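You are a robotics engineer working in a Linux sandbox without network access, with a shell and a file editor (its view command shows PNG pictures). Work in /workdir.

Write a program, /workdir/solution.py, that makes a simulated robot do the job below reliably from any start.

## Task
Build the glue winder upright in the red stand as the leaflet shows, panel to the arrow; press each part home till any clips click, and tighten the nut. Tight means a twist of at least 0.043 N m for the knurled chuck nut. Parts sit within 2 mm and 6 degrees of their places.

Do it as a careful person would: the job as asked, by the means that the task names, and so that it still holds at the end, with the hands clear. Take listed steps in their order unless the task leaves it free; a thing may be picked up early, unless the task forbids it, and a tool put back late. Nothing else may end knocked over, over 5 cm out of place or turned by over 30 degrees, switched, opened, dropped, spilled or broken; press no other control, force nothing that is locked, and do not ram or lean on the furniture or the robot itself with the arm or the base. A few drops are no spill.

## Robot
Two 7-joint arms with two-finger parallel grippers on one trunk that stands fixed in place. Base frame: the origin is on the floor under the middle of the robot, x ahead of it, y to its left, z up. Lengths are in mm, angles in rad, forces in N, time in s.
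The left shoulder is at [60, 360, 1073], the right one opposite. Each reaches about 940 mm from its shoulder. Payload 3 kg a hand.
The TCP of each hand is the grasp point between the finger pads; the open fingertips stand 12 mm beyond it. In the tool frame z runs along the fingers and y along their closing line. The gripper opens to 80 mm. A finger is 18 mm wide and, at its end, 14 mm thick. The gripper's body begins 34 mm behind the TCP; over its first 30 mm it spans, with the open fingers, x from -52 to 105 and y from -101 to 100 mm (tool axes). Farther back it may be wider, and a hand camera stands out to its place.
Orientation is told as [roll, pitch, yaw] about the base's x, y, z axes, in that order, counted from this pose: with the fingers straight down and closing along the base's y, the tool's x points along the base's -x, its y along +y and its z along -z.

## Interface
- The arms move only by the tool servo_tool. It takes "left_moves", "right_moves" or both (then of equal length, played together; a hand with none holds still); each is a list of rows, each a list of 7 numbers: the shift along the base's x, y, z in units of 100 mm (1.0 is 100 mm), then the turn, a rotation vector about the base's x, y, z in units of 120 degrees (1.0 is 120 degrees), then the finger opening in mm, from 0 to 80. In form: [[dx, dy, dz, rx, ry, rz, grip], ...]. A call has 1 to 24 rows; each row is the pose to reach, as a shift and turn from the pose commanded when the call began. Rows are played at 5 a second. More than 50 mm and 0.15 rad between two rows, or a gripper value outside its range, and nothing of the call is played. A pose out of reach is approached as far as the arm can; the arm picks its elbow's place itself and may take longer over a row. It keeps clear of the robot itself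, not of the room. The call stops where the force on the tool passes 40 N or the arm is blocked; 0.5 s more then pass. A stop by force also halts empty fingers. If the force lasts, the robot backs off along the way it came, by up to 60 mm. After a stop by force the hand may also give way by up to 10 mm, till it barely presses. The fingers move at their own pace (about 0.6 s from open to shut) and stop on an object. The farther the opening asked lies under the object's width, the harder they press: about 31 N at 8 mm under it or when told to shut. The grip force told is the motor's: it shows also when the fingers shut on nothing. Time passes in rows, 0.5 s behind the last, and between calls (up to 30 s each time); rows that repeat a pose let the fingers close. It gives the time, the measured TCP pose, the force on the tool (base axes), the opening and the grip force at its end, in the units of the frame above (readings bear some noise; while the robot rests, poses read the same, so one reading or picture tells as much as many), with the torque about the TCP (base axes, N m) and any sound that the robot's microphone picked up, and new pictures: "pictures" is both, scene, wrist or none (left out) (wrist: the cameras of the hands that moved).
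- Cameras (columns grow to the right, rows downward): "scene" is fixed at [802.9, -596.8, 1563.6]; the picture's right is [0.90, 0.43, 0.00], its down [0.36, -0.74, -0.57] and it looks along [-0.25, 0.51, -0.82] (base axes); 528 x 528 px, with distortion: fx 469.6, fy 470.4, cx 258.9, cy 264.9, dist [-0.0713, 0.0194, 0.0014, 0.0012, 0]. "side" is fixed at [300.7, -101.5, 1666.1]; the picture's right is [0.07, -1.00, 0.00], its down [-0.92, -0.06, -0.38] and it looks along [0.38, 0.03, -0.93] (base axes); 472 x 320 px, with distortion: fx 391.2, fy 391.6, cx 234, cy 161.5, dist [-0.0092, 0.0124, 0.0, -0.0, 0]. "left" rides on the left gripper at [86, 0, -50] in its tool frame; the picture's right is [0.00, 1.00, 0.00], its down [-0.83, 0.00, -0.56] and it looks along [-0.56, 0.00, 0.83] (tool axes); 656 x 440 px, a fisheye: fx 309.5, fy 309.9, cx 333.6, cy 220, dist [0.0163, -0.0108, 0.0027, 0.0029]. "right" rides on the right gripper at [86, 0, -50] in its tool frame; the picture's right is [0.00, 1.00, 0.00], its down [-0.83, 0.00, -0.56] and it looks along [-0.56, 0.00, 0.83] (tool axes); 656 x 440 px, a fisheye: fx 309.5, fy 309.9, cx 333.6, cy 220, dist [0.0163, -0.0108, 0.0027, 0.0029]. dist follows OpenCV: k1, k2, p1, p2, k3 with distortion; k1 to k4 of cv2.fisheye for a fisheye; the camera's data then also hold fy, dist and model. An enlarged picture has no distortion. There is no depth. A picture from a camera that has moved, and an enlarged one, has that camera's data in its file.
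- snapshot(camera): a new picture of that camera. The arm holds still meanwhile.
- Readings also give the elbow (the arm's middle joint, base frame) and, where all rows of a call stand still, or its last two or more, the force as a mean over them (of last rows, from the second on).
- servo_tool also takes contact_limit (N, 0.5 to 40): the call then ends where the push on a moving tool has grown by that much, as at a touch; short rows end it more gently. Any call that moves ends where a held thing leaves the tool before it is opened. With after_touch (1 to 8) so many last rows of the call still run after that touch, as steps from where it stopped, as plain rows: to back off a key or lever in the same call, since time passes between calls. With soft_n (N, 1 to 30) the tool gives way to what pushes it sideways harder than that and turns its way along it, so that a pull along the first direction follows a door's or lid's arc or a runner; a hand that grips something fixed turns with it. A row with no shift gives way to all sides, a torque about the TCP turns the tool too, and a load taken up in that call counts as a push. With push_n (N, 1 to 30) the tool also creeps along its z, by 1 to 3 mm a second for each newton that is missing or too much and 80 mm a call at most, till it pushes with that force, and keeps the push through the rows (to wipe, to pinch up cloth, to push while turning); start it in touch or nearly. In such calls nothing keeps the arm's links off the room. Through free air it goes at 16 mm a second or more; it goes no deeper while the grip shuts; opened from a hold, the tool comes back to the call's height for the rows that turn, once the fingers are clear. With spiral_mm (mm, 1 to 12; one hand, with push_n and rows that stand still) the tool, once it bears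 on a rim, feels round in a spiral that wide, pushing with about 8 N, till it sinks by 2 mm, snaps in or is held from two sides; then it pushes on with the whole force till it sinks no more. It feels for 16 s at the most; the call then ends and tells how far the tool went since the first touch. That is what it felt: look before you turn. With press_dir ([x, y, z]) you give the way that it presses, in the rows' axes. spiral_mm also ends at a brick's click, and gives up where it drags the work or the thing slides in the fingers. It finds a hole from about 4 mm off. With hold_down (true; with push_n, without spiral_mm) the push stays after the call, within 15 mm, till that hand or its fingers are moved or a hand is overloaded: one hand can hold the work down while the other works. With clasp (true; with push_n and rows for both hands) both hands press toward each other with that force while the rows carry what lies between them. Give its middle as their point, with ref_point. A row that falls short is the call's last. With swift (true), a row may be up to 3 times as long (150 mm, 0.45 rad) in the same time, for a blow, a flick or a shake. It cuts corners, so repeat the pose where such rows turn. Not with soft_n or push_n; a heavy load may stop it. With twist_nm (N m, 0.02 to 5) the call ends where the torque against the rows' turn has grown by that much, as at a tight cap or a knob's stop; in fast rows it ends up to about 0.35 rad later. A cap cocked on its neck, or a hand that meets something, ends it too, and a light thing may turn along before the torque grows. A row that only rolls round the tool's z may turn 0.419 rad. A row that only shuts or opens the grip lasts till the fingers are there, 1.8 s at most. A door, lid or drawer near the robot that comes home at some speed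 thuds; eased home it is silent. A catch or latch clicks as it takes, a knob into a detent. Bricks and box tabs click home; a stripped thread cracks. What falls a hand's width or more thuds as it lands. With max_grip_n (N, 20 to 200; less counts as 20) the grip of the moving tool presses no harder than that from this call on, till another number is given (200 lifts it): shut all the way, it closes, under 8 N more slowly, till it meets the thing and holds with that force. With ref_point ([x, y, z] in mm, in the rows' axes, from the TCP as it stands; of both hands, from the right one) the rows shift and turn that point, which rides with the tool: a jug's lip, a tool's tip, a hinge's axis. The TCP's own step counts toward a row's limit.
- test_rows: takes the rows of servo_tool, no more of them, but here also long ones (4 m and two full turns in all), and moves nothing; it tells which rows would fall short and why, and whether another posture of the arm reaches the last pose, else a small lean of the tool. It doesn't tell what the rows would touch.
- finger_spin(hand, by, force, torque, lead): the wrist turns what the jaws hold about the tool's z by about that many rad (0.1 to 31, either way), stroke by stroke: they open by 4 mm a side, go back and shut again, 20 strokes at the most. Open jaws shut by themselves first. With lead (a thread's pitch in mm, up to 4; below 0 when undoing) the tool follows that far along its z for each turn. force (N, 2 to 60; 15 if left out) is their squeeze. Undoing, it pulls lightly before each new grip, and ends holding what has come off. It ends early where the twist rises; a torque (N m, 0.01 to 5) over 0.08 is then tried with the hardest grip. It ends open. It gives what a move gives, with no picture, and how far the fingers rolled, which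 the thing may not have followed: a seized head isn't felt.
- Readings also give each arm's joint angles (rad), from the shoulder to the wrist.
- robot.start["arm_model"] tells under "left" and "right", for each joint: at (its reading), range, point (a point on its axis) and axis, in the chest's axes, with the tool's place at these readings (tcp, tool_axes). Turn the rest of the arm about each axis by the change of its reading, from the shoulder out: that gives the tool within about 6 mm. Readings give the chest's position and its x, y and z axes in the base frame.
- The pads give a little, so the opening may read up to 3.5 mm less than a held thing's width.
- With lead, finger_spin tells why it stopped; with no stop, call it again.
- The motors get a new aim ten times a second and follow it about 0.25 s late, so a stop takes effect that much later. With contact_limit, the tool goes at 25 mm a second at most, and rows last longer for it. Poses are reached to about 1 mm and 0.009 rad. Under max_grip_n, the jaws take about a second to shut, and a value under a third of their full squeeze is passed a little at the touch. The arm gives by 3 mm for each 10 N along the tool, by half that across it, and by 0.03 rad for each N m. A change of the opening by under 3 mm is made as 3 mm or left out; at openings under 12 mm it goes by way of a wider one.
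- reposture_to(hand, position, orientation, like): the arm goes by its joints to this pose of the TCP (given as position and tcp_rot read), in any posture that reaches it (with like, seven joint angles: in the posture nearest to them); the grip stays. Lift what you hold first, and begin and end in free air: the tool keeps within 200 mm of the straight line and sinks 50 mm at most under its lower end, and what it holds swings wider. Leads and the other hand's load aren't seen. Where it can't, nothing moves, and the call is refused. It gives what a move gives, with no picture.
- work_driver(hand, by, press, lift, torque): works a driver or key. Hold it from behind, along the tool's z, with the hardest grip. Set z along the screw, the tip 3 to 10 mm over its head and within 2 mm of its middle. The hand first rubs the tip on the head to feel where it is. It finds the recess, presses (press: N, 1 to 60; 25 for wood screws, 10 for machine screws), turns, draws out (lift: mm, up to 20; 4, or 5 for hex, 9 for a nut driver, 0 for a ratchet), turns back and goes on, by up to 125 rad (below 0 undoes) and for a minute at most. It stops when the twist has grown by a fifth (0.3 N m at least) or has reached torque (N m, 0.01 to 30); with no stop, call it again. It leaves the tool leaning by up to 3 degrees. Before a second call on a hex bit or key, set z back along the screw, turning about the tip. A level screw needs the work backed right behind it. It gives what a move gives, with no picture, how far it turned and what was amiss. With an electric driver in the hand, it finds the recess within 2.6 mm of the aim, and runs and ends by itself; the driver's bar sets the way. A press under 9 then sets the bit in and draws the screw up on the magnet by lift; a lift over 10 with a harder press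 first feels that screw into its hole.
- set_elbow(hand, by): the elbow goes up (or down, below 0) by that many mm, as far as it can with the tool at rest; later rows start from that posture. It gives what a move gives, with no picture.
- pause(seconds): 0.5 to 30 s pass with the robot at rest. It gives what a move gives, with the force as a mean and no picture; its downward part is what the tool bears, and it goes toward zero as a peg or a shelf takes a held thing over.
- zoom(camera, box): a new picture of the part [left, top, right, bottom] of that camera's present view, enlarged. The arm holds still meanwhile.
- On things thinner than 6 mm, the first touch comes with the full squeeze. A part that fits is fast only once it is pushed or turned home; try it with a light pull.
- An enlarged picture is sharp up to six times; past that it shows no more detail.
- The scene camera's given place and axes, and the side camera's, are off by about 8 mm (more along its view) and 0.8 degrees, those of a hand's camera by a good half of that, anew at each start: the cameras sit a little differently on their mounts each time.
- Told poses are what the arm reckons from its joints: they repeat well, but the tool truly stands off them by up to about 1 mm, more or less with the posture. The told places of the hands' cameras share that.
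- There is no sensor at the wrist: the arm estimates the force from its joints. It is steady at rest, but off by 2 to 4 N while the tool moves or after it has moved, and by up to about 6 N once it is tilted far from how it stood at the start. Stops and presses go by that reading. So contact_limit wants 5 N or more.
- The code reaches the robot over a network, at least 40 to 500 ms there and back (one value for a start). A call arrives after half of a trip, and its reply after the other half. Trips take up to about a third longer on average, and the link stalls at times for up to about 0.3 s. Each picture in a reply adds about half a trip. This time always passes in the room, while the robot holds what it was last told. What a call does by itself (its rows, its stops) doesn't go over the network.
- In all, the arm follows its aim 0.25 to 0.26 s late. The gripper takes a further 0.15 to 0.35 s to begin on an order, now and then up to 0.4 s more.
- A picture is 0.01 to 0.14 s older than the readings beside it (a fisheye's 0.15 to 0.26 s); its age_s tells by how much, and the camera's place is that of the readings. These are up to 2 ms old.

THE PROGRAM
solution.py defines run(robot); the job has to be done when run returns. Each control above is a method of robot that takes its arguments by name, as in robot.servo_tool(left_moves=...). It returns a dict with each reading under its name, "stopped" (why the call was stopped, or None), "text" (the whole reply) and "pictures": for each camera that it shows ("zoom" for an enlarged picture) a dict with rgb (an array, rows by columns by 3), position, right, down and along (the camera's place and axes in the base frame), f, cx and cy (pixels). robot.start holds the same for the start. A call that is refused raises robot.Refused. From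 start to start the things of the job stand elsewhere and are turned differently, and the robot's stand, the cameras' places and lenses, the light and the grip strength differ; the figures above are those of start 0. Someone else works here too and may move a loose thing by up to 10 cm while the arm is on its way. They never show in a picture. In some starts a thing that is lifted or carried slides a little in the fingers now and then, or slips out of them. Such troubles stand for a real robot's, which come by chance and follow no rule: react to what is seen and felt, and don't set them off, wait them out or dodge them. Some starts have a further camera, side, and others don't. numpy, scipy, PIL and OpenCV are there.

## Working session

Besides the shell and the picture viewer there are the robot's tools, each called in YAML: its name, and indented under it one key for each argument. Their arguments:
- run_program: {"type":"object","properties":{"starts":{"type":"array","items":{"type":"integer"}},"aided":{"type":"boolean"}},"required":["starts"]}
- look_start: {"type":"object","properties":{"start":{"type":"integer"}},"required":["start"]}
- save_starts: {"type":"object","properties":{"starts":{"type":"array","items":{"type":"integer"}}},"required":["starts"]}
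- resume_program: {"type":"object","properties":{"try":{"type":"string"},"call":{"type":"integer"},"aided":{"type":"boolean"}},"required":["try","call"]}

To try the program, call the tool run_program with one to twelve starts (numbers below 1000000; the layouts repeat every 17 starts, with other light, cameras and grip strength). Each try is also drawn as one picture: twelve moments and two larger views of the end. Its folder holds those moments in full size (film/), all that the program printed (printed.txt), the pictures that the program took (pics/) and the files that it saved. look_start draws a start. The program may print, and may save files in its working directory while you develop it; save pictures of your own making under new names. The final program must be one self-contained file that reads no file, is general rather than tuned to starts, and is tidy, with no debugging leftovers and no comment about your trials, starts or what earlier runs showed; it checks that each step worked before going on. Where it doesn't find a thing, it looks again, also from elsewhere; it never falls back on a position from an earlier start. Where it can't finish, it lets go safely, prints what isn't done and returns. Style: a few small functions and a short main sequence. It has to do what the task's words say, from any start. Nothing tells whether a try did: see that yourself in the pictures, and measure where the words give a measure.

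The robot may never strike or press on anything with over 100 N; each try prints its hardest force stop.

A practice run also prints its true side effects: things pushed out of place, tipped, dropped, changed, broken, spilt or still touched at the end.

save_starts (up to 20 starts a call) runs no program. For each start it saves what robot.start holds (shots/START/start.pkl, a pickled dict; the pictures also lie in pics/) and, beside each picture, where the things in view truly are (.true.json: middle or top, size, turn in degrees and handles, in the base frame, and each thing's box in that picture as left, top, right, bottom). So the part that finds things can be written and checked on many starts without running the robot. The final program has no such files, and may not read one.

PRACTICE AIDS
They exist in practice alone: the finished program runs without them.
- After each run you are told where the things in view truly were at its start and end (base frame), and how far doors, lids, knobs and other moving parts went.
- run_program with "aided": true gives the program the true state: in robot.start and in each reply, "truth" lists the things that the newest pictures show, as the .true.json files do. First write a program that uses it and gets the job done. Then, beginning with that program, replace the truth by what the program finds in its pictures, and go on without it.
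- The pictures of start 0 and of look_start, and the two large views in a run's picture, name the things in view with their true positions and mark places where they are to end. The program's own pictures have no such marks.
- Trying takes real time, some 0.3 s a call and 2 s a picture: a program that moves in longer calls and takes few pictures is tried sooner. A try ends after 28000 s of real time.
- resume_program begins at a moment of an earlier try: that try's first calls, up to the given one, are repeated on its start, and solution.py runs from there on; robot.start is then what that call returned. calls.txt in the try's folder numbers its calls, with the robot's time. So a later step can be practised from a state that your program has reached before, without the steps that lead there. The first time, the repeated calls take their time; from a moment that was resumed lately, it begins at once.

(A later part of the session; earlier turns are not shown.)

```bash
cd /workdir; ls; ls tries 2>/dev/null | tail -5; d=$(ls -d */047* 047* 2>/dev/null); echo $d; cat src/x_main.py; cat src/e_arm.py
```

```text
__pycache__
dev
pics
runs
shots
solution.py
src
src_0230
src_1540
src_1730
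src_1820
src_1920
src_2010
src_2225
src_2350
start0
summ.py
runs/047_start101 runs/047_start102 runs/047_start103 runs/047_start104 runs/047_start105 runs/047_start106


# ---------------------------------------------------------------- the job

PATIENCE = 600  # s; a step that has taken longer isn't tried again


def free_hands(room):
    """After a step that failed: puts back what a hand still holds, notes what it has lost, and draws the hands up."""
    for arm in room.arms:
        if arm.load:
            arm.play([arm.aim], 0, rest=2)
            part = arm.grasp.part
            if part.name in room.built:
                let_go(room, arm)
            elif arm.width > arm.grasp.width / 3:
                rise(room, arm)
                put_down(room, arm, arm.taken_from)
            else:
                room.things[part.name], arm.load = arm.held(), None
                room.lose(part.name)
        arm.play([arm.aim], max(arm.grip, arm.width + 7), rest=1)
        rise(room, arm)


def persist(room, step, *arguments, tries=8):
    """Does a step; if it fails, frees the hands and tries it again."""
    began = room.time()
    for again in range(tries):
        try:
            if again:
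                free_hands(room)
            return step(room, *arguments)
        except (Trouble, room.refusal) as trouble:
            note('TROUBLE',__import__('traceback').format_exc())
            reason = trouble
            print(f"At {room.time():.0f} s: {trouble}.")
        if room.time() > began + PATIENCE:
            break
    raise Trouble(reason)


def is_in_seat(room, part):
    """Whether a part that was last known to be at the build has ended in its seat, after another press if need be."""
    was, seat = room.things.get(part.name), room.things[part.base].pose @ shift(z=part.seat)
    last = room.misses.get(part.name, [np.full(3, np.inf)])[-1] if was is None else was.middle
    if np.linalg.norm((last - seat[:3, 3])[:2]) > 25:
        return False
    thing = Thing(part.shape, seat)
    arm = watch_with_both(room, thing.middle)
    if sight_in_build(room, arm, part, thing) < WELL_SEEN:
        return False
    room.things[part.name] = thing
    return make_sure(room, arm, part)


def build_in(room, part):
    """Brings the part to its seat in the build and presses it home."""
    if not is_in_seat(room, part):
        if "rod" in part.gates:  # it is loose in the collet, and may have come to lean another way
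            misfit(room, watch_with_both(room, room.things["rod"].middle), PARTS["rod"])
        move = fetch(room, part)
        hold_over(room, move)
        (drop_in if part.drops else push_in)(room, move.arm)
        if not make_sure(room, move.arm, part):
            raise Trouble(f"the {part.name} isn't in its place")
    add_to_build(room, part)


def withdraw(room):
    free_hands(room)
    for arm in room.arms:
        room.park(arm)


def run(robot):
    room = Room(robot)
    steps = [("look the table over", survey), ("clear round the stand", clear_round_stand),
             *[(f"build the {part.name} in", build_in, part) for part in PARTS.values()],
             ("tighten the nut", tighten), ("set the rod upright", stand_rod)]
    try:
        while steps:
            persist(room, *steps[0][1:])
            steps.pop(0)
        print("The glue winder is built and its nut is tight.")
    except Trouble as trouble:
        print(f"Stopped: {trouble}. Not done: {', '.join(step[0] for step in steps)}.")
    try:
        persist(room, withdraw)
    except Trouble as trouble:
        print(f"The hands aren't clear: {trouble}.")


# ---------------------------------------------------------------- the arms

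DOWNWARD = pose(rot=np.diag([-1.0, 1.0, -1.0]))
SPARE_AT_LEAST, SPARE_AT_EASE = np.full(7, 0.08), np.array([0.5, 0.2, 1.2, 0.17, 1.0, 0.55, 0.2])  # rad, off the joints' ends


def swing_and_roll(tool):
    """A tool's orientation as a roll about the vertical, then a swing (a rotation vector) away from straight down."""
    swing = unit(np.cross(-Z, tool[:3, 2])) * np.arccos(np.clip(-tool[2, 2], -1, 1))
    return np.r_[swing, heading(Rotation.from_rotvec(-swing).apply(-tool[:3, 0]))]


def path(start, goal, rises=(0, 0), whole_turns=0, speed=45.0):
    """Poses a row apart: up by the first rise, straight across and down by the second, each leg eased at its ends."""
    first, last = np.r_[start[:3, 3], swing_and_roll(start)], np.r_[goal[:3, 3], swing_and_roll(goal)]
    last[6] = first[6] + (last[6] - first[6] + 180) % 360 - 180 + 360 * whole_turns
    corners, rows = np.array([first, first, last, last]), []
    corners[1:3, 2] += rises
    for corner, leg in zip(corners, np.diff(corners, axis=0)):
        time = max(np.linalg.norm(leg[:3]) / speed, np.hypot(np.linalg.norm(leg[3:6]), np.radians(leg[6])) / 0.125)
        count = int(np.ceil(time + (time > 0.4)))
        steps = np.minimum(np.minimum(np.arange(count) + 1, count - np.arange(count)) / 2, 1)
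        rows += [corner + share * leg for share in np.cumsum(steps) / steps.sum()]
    return [nudge(row[:6]) @ turn(Z, row[6]) @ DOWNWARD for row in rows or [last]]


class Chain:
    """The joints of one arm."""

    def __init__(self, start, side):
        model, chest = start["arm_model"][side], pose(start["chest position"], np.transpose(start["chest axes"]))
        self.zero, (low, high) = np.array(model["at"]), np.transpose(model["range"])
        self.low, self.high = low + (0.04, 0.04, 0.04, 0.5, 0.04, 0.04, 0.04), high - 0.04
        self.points, self.axes = apply(chest, model["point"]), unit(model["axis"]) @ chest[:3, :3].T
        self.tool = chest @ pose(model["tcp"], np.transpose(model["tool_axes"]))

    def forward(self, joints):
        """The tool's pose, and a point and the axis of each joint."""
        link, points, axes = np.eye(4), [], []
        turns = Rotation.from_rotvec(self.axes * (joints - self.zero)[:, None]).as_matrix()
        for point, axis, rot in zip(self.points, self.axes, turns):
            points.append(apply(link, point))
            axes.append(link[:3, :3] @ axis)
            link = link @ pose(point - rot @ point, rot)
        return link @ self.tool, np.array(points), np.array(axes)

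    def solve(self, goal, joints, spare=0.0, tries=14):
        """Joint angles near these that reach the goal with that much to spare, or None."""
        low, high = self.low + spare, self.high - spare
        for _ in range(tries):
            tool, points, axes = self.forward(joints)
            error = np.r_[(goal[:3, 3] - tool[:3, 3]) / 300, rotvec(tool, goal)]
            if np.abs(error).max() < 0.004:
                return joints
            slopes = np.r_[np.cross(axes, tool[:3, 3] - points).T / 300, axes.T]
            ease = np.clip(np.minimum(joints - low, high - joints) / 0.5, 0.2, 1) ** 2
            upward = np.eye(7)[2] * np.clip(-0.1 * joints[2], -0.03, 0.03) * (np.abs(error).max() > 0.03)
            pull = np.linalg.solve(slopes * ease @ slopes.T + 1e-3 * np.eye(6), error - slopes @ upward)
            step = upward + ease * (slopes.T @ pull)
            joints = np.clip(joints + step * min(1, 0.5 / np.abs(step).max()), low, high)
        return None

    def reach(self, goal, spare=SPARE_AT_LEAST):
        """Joint angles that reach the goal with the elbow up, or None."""
        if np.linalg.norm(apply(goal, -207 * Z) - self.points[0]) > 810:
            return None
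        facing, middle = np.radians(heading(goal[:3, 3] - self.points[0])), (self.low[6] + self.high[6]) / 2
        roll = (facing + np.radians(swing_and_roll(goal)[3]) - middle + np.pi) % (2 * np.pi) - np.pi + middle
        return self.solve(goal, np.clip([facing, 0.6, 0, 1.9, 0, 0.65, roll], self.low + spare, self.high - spare), spare, 25)

    def balls(self, joints, with_hand=False):
        """Middles and radii of balls that cover the arm from the shoulder to the flange, or to the fingers."""
        tool, points, axes = self.forward(joints)
        shoulder, elbow, wrist = points[[0, 3, 4]]
        ends = [(0, 0, -215), (0, 0, -150), (0, -55, -65), (0, 55, -65), (70, 0, -70), (0, 0, -20)][:6 if with_hand else 2]
        middles = np.array([*np.linspace(shoulder, elbow, 3), *np.linspace(elbow, wrist, 5)[1:4], wrist + 60 * axes[5],
                            wrist - 60 * axes[5], *apply(tool, ends)])
        return middles, np.array([90, 90, 90, 75, 75, 80, 62, 62, 62, 58, 58, 58, 50, 55][:len(middles)])


class Arm:
    """One arm with its gripper and its hand camera."""

    def __init__(self, robot, side):
        self.robot, self.side, self.chain = robot, side, Chain(robot.start, side)
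        self.lens, self.tint, self.clicked = robot.start["pictures"][side], np.ones(3), False
        self.read(robot.start)
        self.aim, self.grip, self.load, self.grasp, self.taken_from = self.tool, 80.0, None, None, None
        axes = np.transpose([self.lens[key] for key in ("right", "down", "along")])
        self.mount = inverse(self.tool) @ pose(self.lens["position"], Rotation.from_matrix(axes).as_matrix())
        self.home = self.high_up(pose(self.chain.points[0] * (2, 1.06, 1)) @ DOWNWARD, 400)

    def read(self, reply):
        at, rot, self.width, force, joints = (reply[f"{self.side}_{key}"] for key in (
            "position", "tcp_rot", "gripper_width", "contact_force", "joint angles"))
        self.tool = pose(at, Rotation.from_euler("xyz", rot).as_matrix()) @ DOWNWARD
        self.force, self.joints, self.reply = np.array(force), np.array(joints), reply
        self.clicked |= "heard: snap" in reply.get("text", "")

    def play(self, poses, grip=None, rest=0, **options):
        """Aims at the poses, one a row, and rests for some rows. Gives the reason if it didn't get there."""
        self.grip = self.grip if grip is None else float(np.clip(grip, 0, 80))
        poses = [*poses, *poses[-1:] * rest]
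        while poses:
            count = len(poses) if len(poses) <= 22 else 18
            rows = [[*((p - self.aim)[:3, 3] / 100).tolist(), *(rotvec(self.aim, p) / np.radians(120)).tolist(), self.grip]
                    for p in poses[:count]]
            self.read(self.robot.servo_tool(**{f"{self.side}_moves": rows}, **options))
            if self.reply["stopped"] or "out of reach" in self.reply["text"]:
                self.aim = self.tool
                return self.reply["stopped"] or "at the end of its reach"
            self.aim, poses = poses[count - 1], poses[count:]
        return None

    def go(self, poses, grip=None, rest=0, **options):
        """As play, where nothing should stop the arm."""
        reason = self.play(poses, grip, rest, **options)
        if reason:
            raise Trouble(f"the {self.side} arm was {reason}")

    def set_grip(self, opening, rest=1, **options):
        self.go([self.aim], opening, rest, **options)

    def aim_for(self, tool):
        """The aim that brings the tool to this pose, given how far it stands off its aim now."""
        return tool @ inverse(self.tool) @ self.aim

    def home_in(self, tool, within=0.7):
        """Goes slowly down to the pose, or till it touches, and tells whether it got there.

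        A small roll on the way makes the arm finish even its shortest step."""
        aim = shift(z=2) @ tool
        for _ in range(6):
            self.play([*path(self.aim, aim @ turn(Z, 1.2), speed=4), aim], rest=1, contact_limit=8)
            off, touched = (self.tool - tool)[:3, 3], self.reply["stopped"]
            note('    home_in',off,self.force,touched and 'TOUCH')
            if touched or np.all(np.abs(off) < (within, within, 0.35)):
                break
            aim = pose(self.aim[:3, 3] - off * (0.7, 0.7, 1), tool[:3, :3])
        return distance(self.tool, tool) < 3

    def refold(self, tool, joints):
        """Goes by the joints to a pose in free air, in about this posture."""
        rot = Rotation.from_matrix((tool @ inverse(DOWNWARD))[:3, :3]).as_euler("xyz")
        self.read(self.robot.reposture_to(hand=self.side, position=tool[:3, 3].tolist(), orientation=rot.tolist(),
                                          like=joints.tolist()))
        self.aim = tool if distance(tool, self.tool) < 3 else self.tool

    def high_up(self, tool, out):
        """The pose with the same orientation and bearing in which the wrist stands high, that far out from the shoulder."""
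        shoulder = self.chain.points[0]
        wrist = shoulder + out * unit((apply(tool, -207 * Z) - shoulder) * (1, 1, 0)) + 230 * Z
        return pose(wrist + 207 * tool[:3, 2], tool[:3, :3])

    def swung_up(self):
        """The tool's pose if the whole arm swings about its shoulder till the wrist stands high."""
        out = apply(self.aim, -207 * Z) - self.chain.points[0]
        pitch = np.arcsin(min(230 / np.linalg.norm(out), 1)) - np.arcsin(unit(out)[2])
        return about(self.chain.points[0], turn(unit(np.cross(out, Z)), np.degrees(max(pitch, 0)))) @ self.aim

    def effort(self, tool):
        """A cost that is low for poses near the shoulder with the camera on the robot's side."""
        out = tool[:3, 3] - self.chain.points[0]
        return np.linalg.norm(out) / 500 + 0.2 * tool[:3, 0] @ unit(out)

    def has_hold(self, grasp):
        """Whether the fingers stand as far apart as the part is wide."""
        return max(grasp.width - 4, grasp.width / 3) < self.width < grasp.width + 1.5 + abs(grasp.lean) / 16

    def held(self):
        """The part in the fingers, at its place in the room."""
        return Thing(self.load.shape, self.tool @ self.load.pose)

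    def fingers(self):
        return [Thing(FINGER, self.tool @ turn(Z, side) @ shift(y=self.width / 2)) for side in (0, 180)]

    def zoom(self, point, radius):
        """An enlarged picture of a ball round a point, with the camera's colour cast taken out."""
        x, y, z = apply(inverse(self.tool @ self.mount), point)
        slant, lens = np.arctan2(np.hypot(x, y), z), self.lens
        slant *= 1 + sum(k * slant ** (2 * i + 2) for i, k in enumerate(lens["dist"]))
        middle = np.array([lens["cx"], lens["cy"]]) + lens["f"] * slant * unit([x, y])
        size = np.array(lens["rgb"].shape[1::-1])
        half = np.clip(lens["f"] * np.arctan(radius / np.linalg.norm([x, y, z])), 30, size.min() / 2 - 1)
        middle = np.clip(middle, half, size - half - 1)
        box = np.round(np.r_[middle - half, middle + half]).astype(int).tolist()
        picture = self.robot.zoom(camera=self.side, box=box)["pictures"]["zoom"]
        return {**picture, "rgb": np.clip(picture["rgb"] / self.tint + 0.5, 0, 255).astype(np.uint8)}
```

```bash
cd /workdir; cat src/k_build.py; cat /tmp/t9.py
```

```text
# ---------------------------------------------------------------- building

WELL_SEEN = 0.26


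def watch(room, arm, point):
    """Brings the other arm's camera to where it sees the point past this arm's hand and fingers."""
    def cost(off, azimuth, elevation, away):
        along = apply(turn(Z, azimuth) @ turn(Y, elevation), X)
        ray = apply(arm.tool, 5 * Z) + np.arange(-away, 0, 8)[:, None] * along
        return (abs(off - 45) / 15 + away / 150 + abs(elevation - 24) / 10 + abs((azimuth - facing + 180) % 360 - 180) / 60
                + max(12 - gap(HAND, arm.tool, ray), 0) / 2 + 8 * max(along @ arm.tool[:3, 2] - 0.5, 0))

    other, closing = room.other(arm), heading(arm.tool[:3, 1])
    facing = heading(point - other.chain.points[0])
    options = [(off, azimuth, elevation, away)
               for off in (45, 35, 55, 25, 65, 10) for azimuth in closing + np.array([off, -off, 180 + off, 180 - off])
               for elevation in (24, 32, 40, 15) for away in (250, 320, 400, 480, 600)]
    stations = [option[1:] for option in sorted(options, key=lambda option: cost(*option))]
    if not room.go_to_see(other, point, stations):
        room.refold_for(other, other.home)
        if not room.go_to_see(other, point, stations):
            raise Trouble(f"the {other.side} arm finds no place from which to watch the build")


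def watch_with_both(room, point):
    """Brings both cameras to where they see the point, and gives the arm that is nearer to it."""
    arm = room.nearest_arm(point)
    room.park(room.other(arm))
    view_from_above(room, arm, point, 50, away=220)
    watch(room, arm, point)
    return arm


def sight(room, arm, thing, point, radius=38, play=2.0, pivot=None):
    """Fits the thing and the build to a view of the point by each camera. Tells how well the thing shows."""
    built = [each for name, each in room.things.items() if name in room.built and each is not thing]
    views = [room.look(each, point, radius, [thing, *room.screens()]) for each in (arm, room.other(arm))]
    eye = views[0].eye
    cameras = {view.mount: slack(view.mount.pose, 1.5, spread) for view, spread in zip(views, (0.001, 0.05))}
    lock_on([(view, each) for view in views for each in built], cameras, 4)
    if pivot is None:
        leans = [turn(axis, degrees / max(thing.shape.radius, 15)) for degrees in (150, -150, 300, -300) for axis in (X, Y)]
        best_of(views, thing, leans, play, 3, 2.5 * play, enough=0.45, in_each=0.42)
    else:
        swing_on(views, thing, pivot)
    loose = {each: slack(pose(each.middle), 0.15, 0.3) for each in built[1:]}
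    shares = fit([(view, each) for each in (thing, *built) for view in views],
                 {**loose, **cameras, thing: slack(pose(thing.middle), np.divide(play, 2), 1.5)},
                 widths=(0.25, 0.2, 0.15, 0.1, 0.1))
    shown = showing(thing, views, shares)
    for each in (thing, *built):
        each.pose = pose(eye - views[0].eye) @ each.pose
    return shown


def sight_in_build(room, arm, part, thing):
    """As sight, for a part that is in the build. The rod sinks to the bottom by itself, but may lean any way."""
    if part.name == "rod":
        foot = apply(room.things["chuck body"].pose, (PARTS["collet"].seat + part.seat) * Z)
        thing.pose = pose(foot) @ turn(Z, heading(thing.pose[:3, 0]))
        return sight(room, arm, thing, foot + 36 * Z, 52, (1, 1, 0.05), pivot=foot + 9 * Z)
    return sight(room, arm, thing, apply(thing.pose, min(part.shape.middle[2], 20) * Z))


def check_load(room, arm):
    """Finds by both cameras how the part truly sits in the fingers."""
    held = arm.held()
    for play in (2, 4):
        shown = sight(room, arm, held, held.pose[:3, 3], play=play)
        if shown > WELL_SEEN:
            break
    if shown < WELL_SEEN / 2:
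        raise Trouble(f"the {arm.grasp.part.name} doesn't show between the fingers")
    arm.load.pose = inverse(arm.tool) @ held.pose


def check_panel(room, arm):
    """Makes sure that the held housing has its ribs below and its panel on the side that is meant for the arrow."""
    held = arm.held()
    right_way_round([room.look(room.other(arm), apply(held.pose, 30 * Z), 55, room.screens())], held, 2, 2)
    flip = inverse(arm.held().pose) @ held.pose
    note('  panel',six(flip))
    if angle(flip, np.eye(4)) > 90:
        arm.load.pose, arm.taken_from = arm.load.pose @ flip, arm.taken_from @ flip
        raise Trouble("the housing is the wrong way round")


def in_line(room, part, gate, height, now):
    """The pose in which the part is in line with the gate and that far over it, and is turned the least from now."""
    at = room.things[gate].pose @ shift(z=part.gates[gate] + height)
    spin = heading((inverse(at) @ now)[:3, 0])
    return at @ turn(Z, 180 * round(spin / 180) if part.sides else spin)


def tool_in_line(room, arm, gate, height):
    return in_line(room, arm.grasp.part, gate, height, arm.held().pose) @ inverse(arm.load.pose)


def height_over(room, arm, gate):
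    """How high the held part's bottom is over the mouth of the gate."""
    return (inverse(room.things[gate].pose) @ arm.held().pose)[2, 3] - arm.grasp.part.gates[gate]


def steer(room, arm, gate, heights, aside=(0, 0), **options):
    """Takes the held part through these heights over the gate, in line with it. Tells whether nothing stopped it."""
    aims = [shift(*aside, (arm.tool - arm.aim)[2, 3]) @ arm.aim_for(tool_in_line(room, arm, gate, each)) for each in heights]
    return not arm.play([*path(arm.aim, aims[0], speed=6), *aims[1:]], rest=1, **options)


def descend(room, arm, gate, height):
    """Lowers the held part, in line with the gate, to that height over it. Tells whether nothing stopped it."""
    now = height_over(room, arm, gate)
    return now < height + 1.5 or steer(room, arm, gate, np.linspace(now, height, int((now - height) / 4) + 2), contact_limit=12)


def enter(room, arm, gate):
    """Lowers the held part into the gate; where it lands on the rim, lifts it and tries again a little aside."""
    for tries in range(18):
        free = descend(room, arm, gate, 3)
        if tries % 3 == 0:
            check_load(room, arm)
        if free:
            steer(room, arm, gate, (3, 1.5, 0, -1.5, -3), apply(turn(Z, 137.5 * tries), 0.2 * np.sqrt(tries) * X)[:2])
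        note('  peck',gate,six(inverse(room.things[gate].pose)@arm.held().pose),'h %.2f'%height_over(room, arm, gate),arm.force)
        if height_over(room, arm, gate) < -1.5:
            return
        arm.go([shift(z=3) @ arm.aim, shift(z=6) @ arm.aim], rest=1)
    raise Trouble(f"the {arm.grasp.part.name} doesn't go into the {gate}")


def press(arm, force, depth):
    """Pushes straight down till clips click, the force is reached or the hand has sunk that far, and eases off.

    The arm bends outward under the load, so its aim is drawn back to keep the hand in place."""
    free, start, lag = arm.force, arm.tool[:3, 3], (arm.tool - arm.aim)[:3, 3]
    inward = unit((arm.chain.points[0] - start) * (1, 1, 0))
    for _ in range(25):
        push, gone = arm.force - free, arm.tool[:3, 3] - start
        if arm.clicked and push[2] > 12 or push[2] > force or -gone[2] > depth:
            break
        down = np.clip((force - push[2]) / 2.5, 1.2, 2.5)
        aside = (0.2 * down * inward + 0.15 * push) * (push[2] > 2.5) - 0.7 * gone
        if arm.play([shift(*aside[:2], -down) @ arm.aim], rest=1):
            return
        note('   press gone',arm.tool[:3,3]-start,'lag',(arm.tool-arm.aim)[:3,3],arm.force-free,arm.width,'%.1f'%angle(arm.tool,arm.aim))
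    arm.play(path(arm.aim, pose(arm.tool[:3, 3] - lag, arm.aim[:3, :3]), speed=3))


def hold_over(room, move):
    """Brings the part over the build, and the other hand's camera to where it can watch."""
    arm, part = move.arm, move.grasp.part
    goal = in_line(room, part, list(part.gates)[0], 8, move.goal)
    room.move(arm, over(room, arm, goal @ inverse(arm.load.pose), arm.width, 7))
    watch(room, arm, goal[:3, 3])
    check_load(room, arm)
    if part.name == "housing":
        check_panel(room, arm)


def push_in(room, arm):
    """Takes the held part through its gates and presses it home."""
    part = arm.grasp.part
    for gate in part.gates:
        if height_over(room, arm, gate) > 60:
            room.park(room.other(arm))
            if not descend(room, arm, gate, 6):
                raise Trouble(f"the {part.name} doesn't slide down freely")
            watch(room, arm, arm.held().pose[:3, 3])
        enter(room, arm, gate)
    descend(room, arm, part.base, 4 - part.travel)
    note('   press from %.2f'%(height_over(room, arm, part.base)+part.travel))
    press(arm, part.press, height_over(room, arm, part.base) + part.travel + 5)
    let_go(room, arm)


def drop_in(room, arm):
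    """Lets the held part slide into a pocket that is too narrow for the fingers, from just over its rim."""
    part = arm.grasp.part
    descend(room, arm, part.base, 3)
    check_load(room, arm)
    tool = tool_in_line(room, arm, part.base, 0)
    rim = room.things[part.base].pose[2, 3] + part.gates[part.base]
    arm.home_in(shift(z=max(rim + 0.2 - lowest(arm.grasp.boxes, tool), 0)) @ tool, within=0.25)
    thing = let_go(room, arm)
    thing.pose = in_line(room, part, part.base, -part.travel, thing.pose)


def press_on_top(room, arm, part, force):
    """Presses on the part with the fingertips, or with one of them if it lies in a pocket. Gives the arm that did it, if any."""
    corners, thing = part.shape.triangles.reshape(-1, 3), room.things[part.name]
    opening = 40 if part.drops else 7 if part.name in ON_THE_SHAFT else 0
    crown = corners[np.hypot(*corners[:, :2].T) > 3.6 * (part.name in ON_THE_SHAFT), 2].max() + FINGER.high[2]
    at = pose(apply(thing.pose, crown * Z), room.things["stand"].pose[:3, :3])
    tools = [at @ turn(Z, side) @ DOWNWARD @ shift(y=27 * part.drops) for side in ((0, 180) if part.drops else (90, 270))]
    options = [(each.effort(tool) + (each is not arm), each, tool) for each in room.arms for tool in tools
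               if gap(HAND, tool, room.dots()) > 3 and each.chain.reach(tool) is not None]
    if not options:
        return None
    _, arm, tool = min(options, key=lambda option: option[0])
    room.move(arm, over(room, arm, tool, opening, 8), opening, rest=1)
    arm.home_in(shift(z=2 + 2 * part.drops) @ tool)
    arm.clicked = False
    press(arm, force, 12)
    thing.pose[2, 3] += min((arm.tool - tool)[2, 3], 0)
    rise(room, arm, 8)
    return arm


def misfit(room, arm, part):
    """How far a part in the build is aside of its seat and over it, and how it leans. None if it doesn't show."""
    thing = room.things[part.name]
    was, shown = thing.pose, sight_in_build(room, arm, part, thing)
    if shown < WELL_SEEN:
        thing.pose = was
    at = inverse(room.things[part.base].pose @ shift(z=part.seat)) @ thing.pose
    note('SEATED',part.name,six(at),'%.2f'%shown,'CLICKED' if arm.clicked else '')
    return (np.hypot(*apply(at, 6 * Z)[:2]), at[2, 3], np.degrees(np.arccos(min(at[2, 2], 1)))) if shown > WELL_SEEN / 2 else None


def make_sure(room, arm, part):
    """Tells whether the part is home. If it stands too high, or its clips haven't clicked, it is pressed again."""
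    clicked = False
    for presses in range(3):
        if presses:
            arm = press_on_top(room, arm, part, max(1.15 * part.press, 8)) or arm
            watch(room, arm, room.things[part.name].middle)
        clicked |= arm.clicked and part.has_clips
        aside, high, lean = misfit(room, arm, part) or (np.inf, 0, 0)
        if aside > 4 or not -3 < high < 12:
            return False
        if aside < 2 and high < (1, 1.5, 2)[presses] and lean < part.lean and (clicked or not part.has_clips or presses):
            return True
    return clicked


def add_to_build(room, part):
    """Notes the part as built. Its pose is turned to agree with the stand's as far as its shape allows."""
    thing = room.things[part.name]
    spin = heading((inverse(room.things["stand"].pose) @ thing.pose)[:3, 0])
    thing.pose = thing.pose @ turn(Z, -180 * round(spin / 180) if part.sides else -spin)
    room.built.append(part.name)
    room.tried.clear()
import sys; args=sys.argv[1:]; sys.argv=sys.argv[:1]
exec(open('dev/dry.py').read().split("\nif __name__")[0])
_cr=watch_with_both
def watch_with_both(room,p):
    arm=_cr(room,p); ds=[p-apply(a.tool,a.mount[:3,3]) for a in (arm,room.other(arm))]
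    LINE.append(' '.join('d%.0f e%.0f'%(np.linalg.norm(d),np.degrees(np.arcsin(-unit(d)[2]))) for d in ds)+' az %.0f'%((heading(ds[0])-heading(ds[1])+180)%360-180)); return arm
for k in args:
    R,room=load(k); LINE.clear()
    print(k,end=' ')
    try: 0 and print(k,'aside',[label(Planner(room,PARTS[n]).move_aside(()).grasp) for n in ('control board','contact board')],end=' ')
    except Trouble as e: print(k,e,end=' ')
    for m,p in PARTS.items():
        if m=='nut': break
        room.things[m]=Thing(p.shape,room.things[p.base].pose@shift(z=p.seat)); room.built.append(m)
    room.things['rod'].pose=room.things['rod'].pose@turn(Z,b:=rng.uniform(0,360))@turn(X,9)@turn(Z,-b)
    try: build_in(room,PARTS['nut'])
    except Trouble as e: LINE.append(str(e))
    print(LINE,R.short,flush=True)
```

```bash
cd /workdir; cat runs/047_start105/printed.txt; grep -n "" runs/047_start105/calls.txt | awk 'NR>1' | tail -150 | cut -c1-170 | head -110; cat dev/dry.py; cat src/j_hands.py
```

```text
At 667 s: something is in the way of the left hand.
At 1214 s: the right hand doesn't get clear.
At 1266 s: the nut isn't tight.
At 1290 s: the nut isn't tight.
At 1315 s: the nut isn't tight.
At 1340 s: the nut isn't tight.
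At 1365 s: the nut isn't tight.
At 1390 s: the nut isn't tight.
At 1414 s: the nut isn't tight.
At 1437 s: the nut isn't tight.
Stopped: the nut isn't tight. Not done: tighten the nut, set the rod upright.
529:529 1108.8 s zoom
530:530 1113.7 s servo_tool
531:531 1114.0 s zoom
532:532 1114.4 s zoom
533:533 1121.7 s servo_tool
534:534 1134.7 s servo_tool
535:535 1139.4 s servo_tool
536:536 1142.3 s servo_tool
537:537 1142.7 s zoom
538:538 1145.6 s servo_tool
539:539 1145.9 s zoom
540:540 1151.1 s servo_tool
541:541 1153.9 s servo_tool
542:542 1155.2 s servo_tool
543:543 1156.8 s servo_tool
544:544 1158.8 s servo_tool
545:545 1163.7 s servo_tool
546:546 1168.5 s servo_tool
547:547 1172.9 s servo_tool
548:548 1173.2 s zoom
549:549 1173.6 s zoom
550:550 1179.6 s servo_tool
551:551 1179.9 s zoom
552:552 1180.3 s zoom
553:553 1185.6 s servo_tool
554:554 1188.6 s servo_tool
555:555 1193.5 s servo_tool
556:556 1198.0 s servo_tool
557:557 1199.4 s servo_tool
558:558 1199.6 s zoom
559:559 1200.1 s zoom
560:560 1204.7 s servo_tool
561:561 1205.9 s servo_tool
562:562 1207.1 s servo_tool
563:563 1208.2 s servo_tool
564:564 1209.5 s servo_tool
565:565 1211.1 s servo_tool
566:566 1214.1 s servo_tool
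567:567 1215.3 s servo_tool
568:568 1216.2 s servo_tool
569:569 1217.6 s servo_tool
570:570 1219.2 s servo_tool
571:571 1222.9 s servo_tool
572:572 1226.1 s servo_tool
573:573 1226.4 s zoom
574:574 1231.1 s servo_tool
575:575 1231.4 s zoom
576:576 1231.8 s zoom
577:577 1234.7 s zoom
578:578 1235.0 s zoom
579:579 1242.6 s servo_tool
580:580 1244.4 s servo_tool
581:581 1248.8 s servo_tool
582:582 1249.0 s zoom
583:583 1249.4 s zoom
584:584 1254.8 s servo_tool
585:585 1257.6 s servo_tool
586:586 1258.7 s servo_tool
587:587 1260.9 s servo_tool
588:588 1265.5 s servo_tool
589:589 1267.0 s servo_tool
590:590 1268.2 s servo_tool
591:591 1269.3 s servo_tool
592:592 1270.3 s servo_tool
593:593 1273.5 s servo_tool
594:594 1273.8 s zoom
595:595 1274.2 s zoom
596:596 1279.8 s servo_tool
597:597 1282.5 s servo_tool
598:598 1283.7 s servo_tool
599:599 1285.8 s servo_tool
600:600 1290.5 s servo_tool
601:601 1291.8 s servo_tool
602:602 1292.8 s servo_tool
603:603 1294.0 s servo_tool
604:604 1295.0 s servo_tool
605:605 1298.2 s servo_tool
606:606 1298.5 s zoom
607:607 1298.9 s zoom
608:608 1304.5 s servo_tool
609:609 1307.3 s servo_tool
610:610 1308.5 s servo_tool
611:611 1310.6 s servo_tool
612:612 1315.4 s servo_tool
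613:613 1316.8 s servo_tool
614:614 1317.9 s servo_tool
615:615 1319.1 s servo_tool
616:616 1320.1 s servo_tool
617:617 1323.1 s servo_tool
618:618 1323.4 s zoom
619:619 1323.8 s zoom
620:620 1329.1 s servo_tool
621:621 1331.8 s servo_tool
622:622 1333.0 s servo_tool
623:623 1335.2 s servo_tool
624:624 1339.8 s servo_tool
625:625 1341.1 s servo_tool
626:626 1342.3 s servo_tool
627:627 1343.5 s servo_tool
628:628 1344.5 s servo_tool
629:629 1347.6 s servo_tool
630:630 1347.9 s zoom
631:631 1348.4 s zoom
632:632 1353.9 s servo_tool
633:633 1356.7 s servo_tool
634:634 1357.8 s servo_tool
635:635 1360.0 s servo_tool
636:636 1364.7 s servo_tool
637:637 1366.2 s servo_tool
638:638 1367.4 s servo_tool
import os; os.environ['OPENBLAS_NUM_THREADS']='1'
exec(open('/workdir/dev/lib.py').read()); cv2.setNumThreads(1)
import types, glob, collections, traceback
STEP=2.5; DEPTH=5
class Fake:
    class Refused(Exception): pass
    def __init__(s,start):
        s.start=start; s.o=dict(start); s.ch={k:Chain(start,k) for k in('left','right')}; s.calls=0; s.rows=0; s.short=0; s.held={}
        for c in s.ch.values(): c.low=c.low-0.02; c.high=c.high+0.02
        s.cmd={k:pose(start[k+'_position'],Rotation.from_euler('xyz',start[k+'_tcp_rot']).as_matrix())@DOWNWARD for k in s.ch}
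    def put(s,k,tool,j):
        s.cmd[k]=tool; s.o.update({k+'_position':tool[:3,3],k+'_tcp_rot':Rotation.from_matrix((tool@inverse(DOWNWARD))[:3,:3]).as_euler('xyz'),k+'_joint angles':j,'stopped':None})
    def reposture_to(s,hand,position,orientation,like):
        s.calls+=1; s.rows+=25; s.rep=getattr(s,'rep',0)+1
        s.put(hand,pose(position,Rotation.from_euler('xyz',orientation).as_matrix())@DOWNWARD,np.array(like)); return dict(s.o)
    def servo_tool(s,**kw):
        s.calls+=1
        for k in s.ch:
            rows=kw.get(k+'_moves')
            if not rows: continue
            assert len(rows)<=24
            s.rows+=len(rows)+2.5; c0=last=s.cmd[k]; j=np.array(s.o[k+'_joint angles'])
            for r in rows:
                t=pose(c0[:3,3]+100*np.array(r[:3]),Rotation.from_rotvec(np.radians(120)*np.array(r[3:6])).as_matrix()@c0[:3,:3])
                assert distance(t,last)<=50 and np.radians(angle(t,last))<=.15,('row',distance(t,last),angle(t,last))
                n=s.ch[k].solve(t,j,0,25)
                if n is None: s.short+=1; s.where=traceback.extract_stack()[-4].name
                else: j=n
                last=t
            s.put(k,last,j); s.o[k+'_gripper_width']=max(rows[-1][6],s.held.get(k,0))
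        return dict(s.o)
def load(k):
    if os.path.exists(f'dev/room{k}.pkl'): st,fr=pickle.load(open(f'dev/room{k}.pkl','rb'))
    else: c=pickle.load(open(sorted(glob.glob(f'runs/*_start{k}/cp_survey.pkl'))[-1],'rb')); st,fr=c['start'],c['room']
    R=Fake(st); room=Room(R); thaw(room,fr); room.things['wall']=Thing(WALL,room.things['stand'].pose); return R,room
rng=np.random.default_rng(int(os.environ.get('SEED',0)))
Room.look=lambda s,*a,**k: types.SimpleNamespace(colour_share=lambda t:1)
def lock_on(sights,loose,reach):
    for t in loose: t.pose=pose(rng.normal(0,.3,3))@t.pose
fit=lambda sights,*a,**k: np.ones(len(sights))
right_way_round=best_of=lambda views,thing,*a,**k: lock_on(0,[thing],0)
sight=lambda *a,**k:.6
def press(arm,force,depth): arm.go(path(arm.aim,shift(z=DEPTH-depth)@arm.aim))
_grip,_let=grip,let_go
LINE=[]
def grip(room,move):
    room.arms[0].robot.held[move.arm.side]=move.grasp.width-1; _grip(room,move)
    LINE.append('%s:%s%s%s'%(move.grasp.part.name[:3]+move.grasp.part.name[-1],move.arm.side[0],label(move.grasp),'' if move.last or move.goal is None else '>up' if move.goal[2,2]>.9 else '>lay'))
def let_go(room,arm): arm.robot.held[arm.side]=0; return _let(room,arm)
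def note(*a):
    if os.environ.get('V'): print(*a)
_stroke=Spanner.stroke
def stroke(s):
    _stroke(s)
    if not LINE[-1].startswith('arc'): LINE.append('arc%s%d'%(s.arm.side[0],s.length))
    return s.turned>THREAD
Spanner.stroke=stroke
LEAN=[0]
def sight_in_build(room,arm,part,thing):
    if part.name=='rod' and 'nut' in room.built and LEAN[0]: LEAN[0]=0; thing.pose=thing.pose@turn(Z,a:=rng.uniform(0,360))@turn(X,5.5)@turn(Z,-a)
    arm.clicked=part.has_clips and not os.environ.get('NOCLICK')
    return .6
_ms=make_sure
def make_sure(room,arm,part): arm.clicked=not os.environ.get('NOCLICK'); return _ms(room,arm,part)
def dry(k):
    R,room=load(k); LINE.clear(); t00=time.time(); fails=[]; LEAN[0]=1
    for n,step,a in [('clear',clear_round_stand,()),*[(n,build_in,(p,)) for n,p in PARTS.items()],('tighten',tighten,()),('stand_rod',stand_rod,()),('withdraw',withdraw,())]:
        t0=time.time()
        try:
            if a and n not in room.things: raise Trouble('missing')
            step(room,*a)
        except Trouble as e:
            fails.append(f'!! {n}: {e} '+'/'.join(f.name for f in traceback.extract_tb(e.__traceback__)[1:]))
            if os.environ.get('STOP'): globals().update(room=room,R=R); raise
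            for x in room.arms: x.load=None; R.held.clear(); R.put(x.side,x.home,x.chain.reach(x.home)); x.read(R.o); x.aim=x.tool
        if a:
            part=a[0]; room.things[n]=Thing(part.shape,room.things[part.base].pose@shift(z=part.seat))
            if n not in room.built: room.built.append(n)
            if n=='rod': room.things[n].pose=room.things[n].pose@turn(Z,b:=rng.uniform(0,360))@turn(X,7)@turn(Z,-b)
        if time.time()-t0>8: LINE.append('(%.0fs)'%(time.time()-t0))
    print(k,'L%d'%(int(k)%17),' '.join(l for l in LINE if os.environ.get('ALL') or not l.endswith('/0')),'| calls',R.calls,'sim %.0f'%(R.rows/5),'short',R.short,getattr(R,'where',''),'rep',getattr(R,'rep',0),'cpu %.0f'%(time.time()-t00),flush=True)
    for f in fails: print('     ',f,flush=True)
if __name__=='__main__':
    for k in sys.argv[1:]: dry(k)


# ---------------------------------------------------------------- taking and putting down

def over(room, arm, tool, opening, margin, way=Z):
    """The tool's pose, raised that way till the hand and its load are that far from everything."""
    boxes, dots = hand_boxes(opening, arm.load), room.dots()
    for _ in range(150):
        if min(gap(boxes, tool, dots), lowest(boxes, tool) - room.table - 5) >= margin:
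            break
        tool = pose(2 * way) @ tool
    return tool


def settled(part, at):
    """The pose with a small tilt taken out, and with its x level if the part is round and doesn't stand."""
    if not part.sides and abs(at[2, 2]) < 0.99:
        at = at @ turn(Z, np.degrees(np.arctan2(at[2, 0], -at[2, 1])))
    tilt = np.cross(at[:3, :3] @ nearest_rest(at)[2, :3], Z)
    return about(apply(at, part.shape.middle), nudge(np.r_[0, 0, 0, tilt])) @ at if np.linalg.norm(tilt) < 0.09 else at


def side_steps(arm, hover, point):
    """Poses from which the camera sees the point otherwise than from the hover pose, the best first."""
    def cost(tool):
        rays = unit([apply(each, arm.mount[:3, 3]) - point for each in (hover, tool)])
        return max(28 - np.degrees(np.arccos(min(rays[0] @ rays[1], 1))), 0) + angle(tool, arm.tool) / 60

    swings = [(Z, degrees) for degrees in (50, -50, 30, -30)] + [(hover[:3, 1], degrees) for degrees in (25, -25)]
    return sorted([about(point, turn(*swing)) @ hover for swing in swings], key=cost) + [shift(z=50) @ hover]


def fit_resting(room, part, views):
    """Fits a loose part's pose to the views, and tells how well it shows then."""
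    thing = room.things[part.name]
    right_way_round(views, thing, 4, (4, 4, 6))
    thing.pose = settled(part, thing.pose)
    thing.pose = shift(z=max(np.max(room.floor(thing.dots, -4) - thing.dots[:, 2]) - 1, 0)) @ thing.pose
    shares = fit([(view, thing) for view in views], {thing: slack(pose(thing.middle), 1, (0.01, 0.01, 2))},
                 (1.2,), (0.25, 0.2, 0.15, 0.1))
    note('  shown %.2f'%showing(thing, views, np.nan_to_num(shares)))
    return showing(thing, views, np.nan_to_num(shares))


def fit_propped(room, part, views):
    """As fit_resting, for a part that may lie aslant on an edge."""
    steps = range(-24, 25, 12)
    tilts = [each for each in itertools.product(steps, steps, steps if part.sides else [0]) if 0 < np.linalg.norm(each) < 35]
    best_of(views, room.things[part.name], [nudge(np.r_[0, 0, 0, np.radians(each)]) for each in tilts], 3, 3, 5, 0.5, 0.4)
    return fit_resting(room, part, views)


def fit_in_holder(room, part, views):
    """As fit_resting, for the rod, which leans a little in a holder that hides its foot."""
    thing = room.things[part.name]
    both = Thing(ROD_IN_HOLDER, shift(*thing.pose[:2, 3], room.floor(thing.middle)))
    lock_on([(view, both) for view in views], {both: slack(both.pose, (4, 4, 0.1), (1.5, 1.5, 0.1))}, 6)
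    thing.pose = both.pose
    shares = fit([(view, thing) for view in views], {thing: slack(thing.pose, (1, 1, 0.01), (1, 1, 0.1))},
                 (1.2,), (0.25, 0.2, 0.15, 0.1))
    note('  shown %.2f'%showing(thing, views, np.nan_to_num(shares)))
    return showing(thing, views, np.nan_to_num(shares))


def measure(room, move):
    """Fits the part's pose to two close views, and tells whether it is there. Less will do where it was found anew."""
    arm, part, opening = move.arm, move.grasp.part, move.grasp.opening
    thing = room.things[part.name]
    room.park(room.other(arm))
    hover = over(room, arm, move.tool, opening, 12)
    if not any(room.try_move(arm, over(room, arm, tool, opening, 12), opening) for tool in side_steps(arm, hover, thing.middle)):
        room.move(arm, shift(z=30) @ hover, opening)
    views = [room.look(arm, thing.middle, part.shape.radius + 12, room.screens())]
    room.move(arm, hover, opening)
    views.append(room.look(arm, thing.middle, part.shape.radius + 12, room.screens()))
    needed = 0.13 if room.misses_at(part, thing.middle) else 0.2
    if part.name == "rod" and thing.pose[2, 2] > 0.9:
        return fit_in_holder(room, part, views) > needed
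    return fit_resting(room, part, views) > 0.35 or fit_propped(room, part, views) > needed


def rise(room, arm, margin=15):
    """Goes straight up till the hand and its load are clear, or as far as the arm gets once the other one has made way."""
    goal = over(room, arm, arm.aim, arm.width, margin)
    if arm.play(path(arm.aim, goal, speed=8)) and "other arm" in arm.reply["text"]:
        room.make_way_for(arm)
        arm.play(path(arm.aim, goal, speed=8))
    if arm.reply["stopped"] or distance(arm.aim, goal) > margin - 2:
        raise Trouble(f"the {arm.side} hand doesn't get clear")


def grip(room, move):
    """Takes hold of the part. The fingers come down along its sides, also where it lies aslant."""
    arm, grasp, name = move.arm, move.grasp, move.grasp.part.name
    across = (room.things[name].pose @ grasp.pose)[:3, 1]
    hover = over(room, arm, move.tool, grasp.opening, 10, unit(Z - across[2] * across))
    room.tried.append(move.tool)
    room.move(arm, hover, grasp.opening, rest=0)
    if not arm.home_in(move.tool):
        raise Trouble(f"something is in the way of the {arm.side} hand")
    load = inverse(arm.tool) @ move.tool @ move.load
    arm.set_grip(0, rest=2, max_grip_n=20 if grasp.part.is_thin else 200)
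    note('  width',arm.width,'of %.1f'%grasp.width,arm.reply[arm.side+'_finger_force'])
    if not arm.has_hold(grasp):
        raise Trouble(f"the fingers didn't get the {name}")
    thing = room.things.pop(name)
    arm.load = Thing(thing.shape, centred(thing.shape, pose(load[:3, 3], move.load[:3, :3])))
    arm.grasp, arm.taken_from, arm.clicked = grasp, thing.pose, False


def let_go(room, arm):
    """Opens the fingers and draws them back. Gives the part that they held."""
    thing = room.things[arm.grasp.part.name] = arm.held()
    arm.load = None
    arm.set_grip(arm.grasp.opening, rest=2)
    rise(room, arm, 8)
    return thing


def put_down(room, arm, goal):
    tool = goal @ inverse(arm.load.pose)
    room.move(arm, over(room, arm, tool, arm.width, 12), rest=1)
    arm.home_in(tool)
    thing = let_go(room, arm)
    if thing.dots[:, 2].min() > room.table + 15:
        room.lose(arm.grasp.part.name)
    elif abs(goal[2, 2] - ALL_BUT_LYING[0][2, 2]) < 0.01:
        thing.pose = at_rest(room, arm.grasp.part, thing.pose)


def take(room, part, plan=Planner.next_move, depth=0):
    """Takes the part by the move that the plan gives, once nothing is in the way and a close look bears it out."""
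    looks = []
    for _ in range(9):
        if part.name not in room.things and not find(room, part):
            raise Trouble(f"the {part.name} is nowhere to be seen")
        move = plan(Planner(room, part, looks))
        note(part.name,*((move.arm.side,label(move.grasp),'last' if move.last else 'stopover %s'%six(move.goal),move.blockers) if move else ('NO WAY',six(room.things[part.name].pose))))
        if not move:
            room.lose(part.name)
            raise Trouble(f"there is no way to bring the {part.name} to its place")
        if move.blockers and depth < 2:
            needed = np.r_[apply(move.tool, HAND_CORNERS), room.things[part.name].dots]
            persist(room, put_aside, PARTS[move.blockers[0]], needed, depth + 1, tries=2)
        elif move.blockers:
            break
        elif looks and looks[-1].arm is move.arm and (len(looks) > 1 or angle(looks[-1].tool, move.tool) < 40):
            grip(room, move)
            rise(room, move.arm)
            return move
        elif measure(room, move):
            looks.append(move)
        else:
            room.lose(part.name)
            looks = []
    raise Trouble(f"the {part.name} can't be taken")


def put_aside(room, part, away_from, depth=0):
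    move = take(room, part, lambda planner: planner.move_aside(away_from), depth)
    put_down(room, move.arm, move.goal)


def clear_round_stand(room):
    """Puts those parts aside which no hand would get at once the build has grown as far as their turn."""
    future, stand = copy.copy(room), room.things["stand"]
    future.things, future.built = dict(room.things), list(room.built)
    for part in PARTS.values():
        if part.name in room.things and np.linalg.norm(room.things[part.name].middle - stand.middle) < 130:
            future.things[part.name] = room.things[part.name]
            planner = Planner(future, part)
            planner.spare = SPARE_AT_LEAST
            if not any(planner.reaches(hold.arm, hold.tool) for hold in planner.holds_at(planner.at, SQUARE)):
                put_aside(room, part, apply(stand.pose, outline(0, 140)))
        future.things[part.name] = Thing(part.shape, future.things[part.base].pose @ shift(z=part.seat))
        future.built.append(part.name)


def fetch(room, part):
    """Takes the part in a way that lets it go into the build; turns it or hands it on by putting it down."""
    for _ in range(5):
        move = take(room, part)
        if move.last:
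            return move
        put_down(room, move.arm, move.goal)
    raise Trouble(f"the {part.name} can't be brought into a fit position")
```

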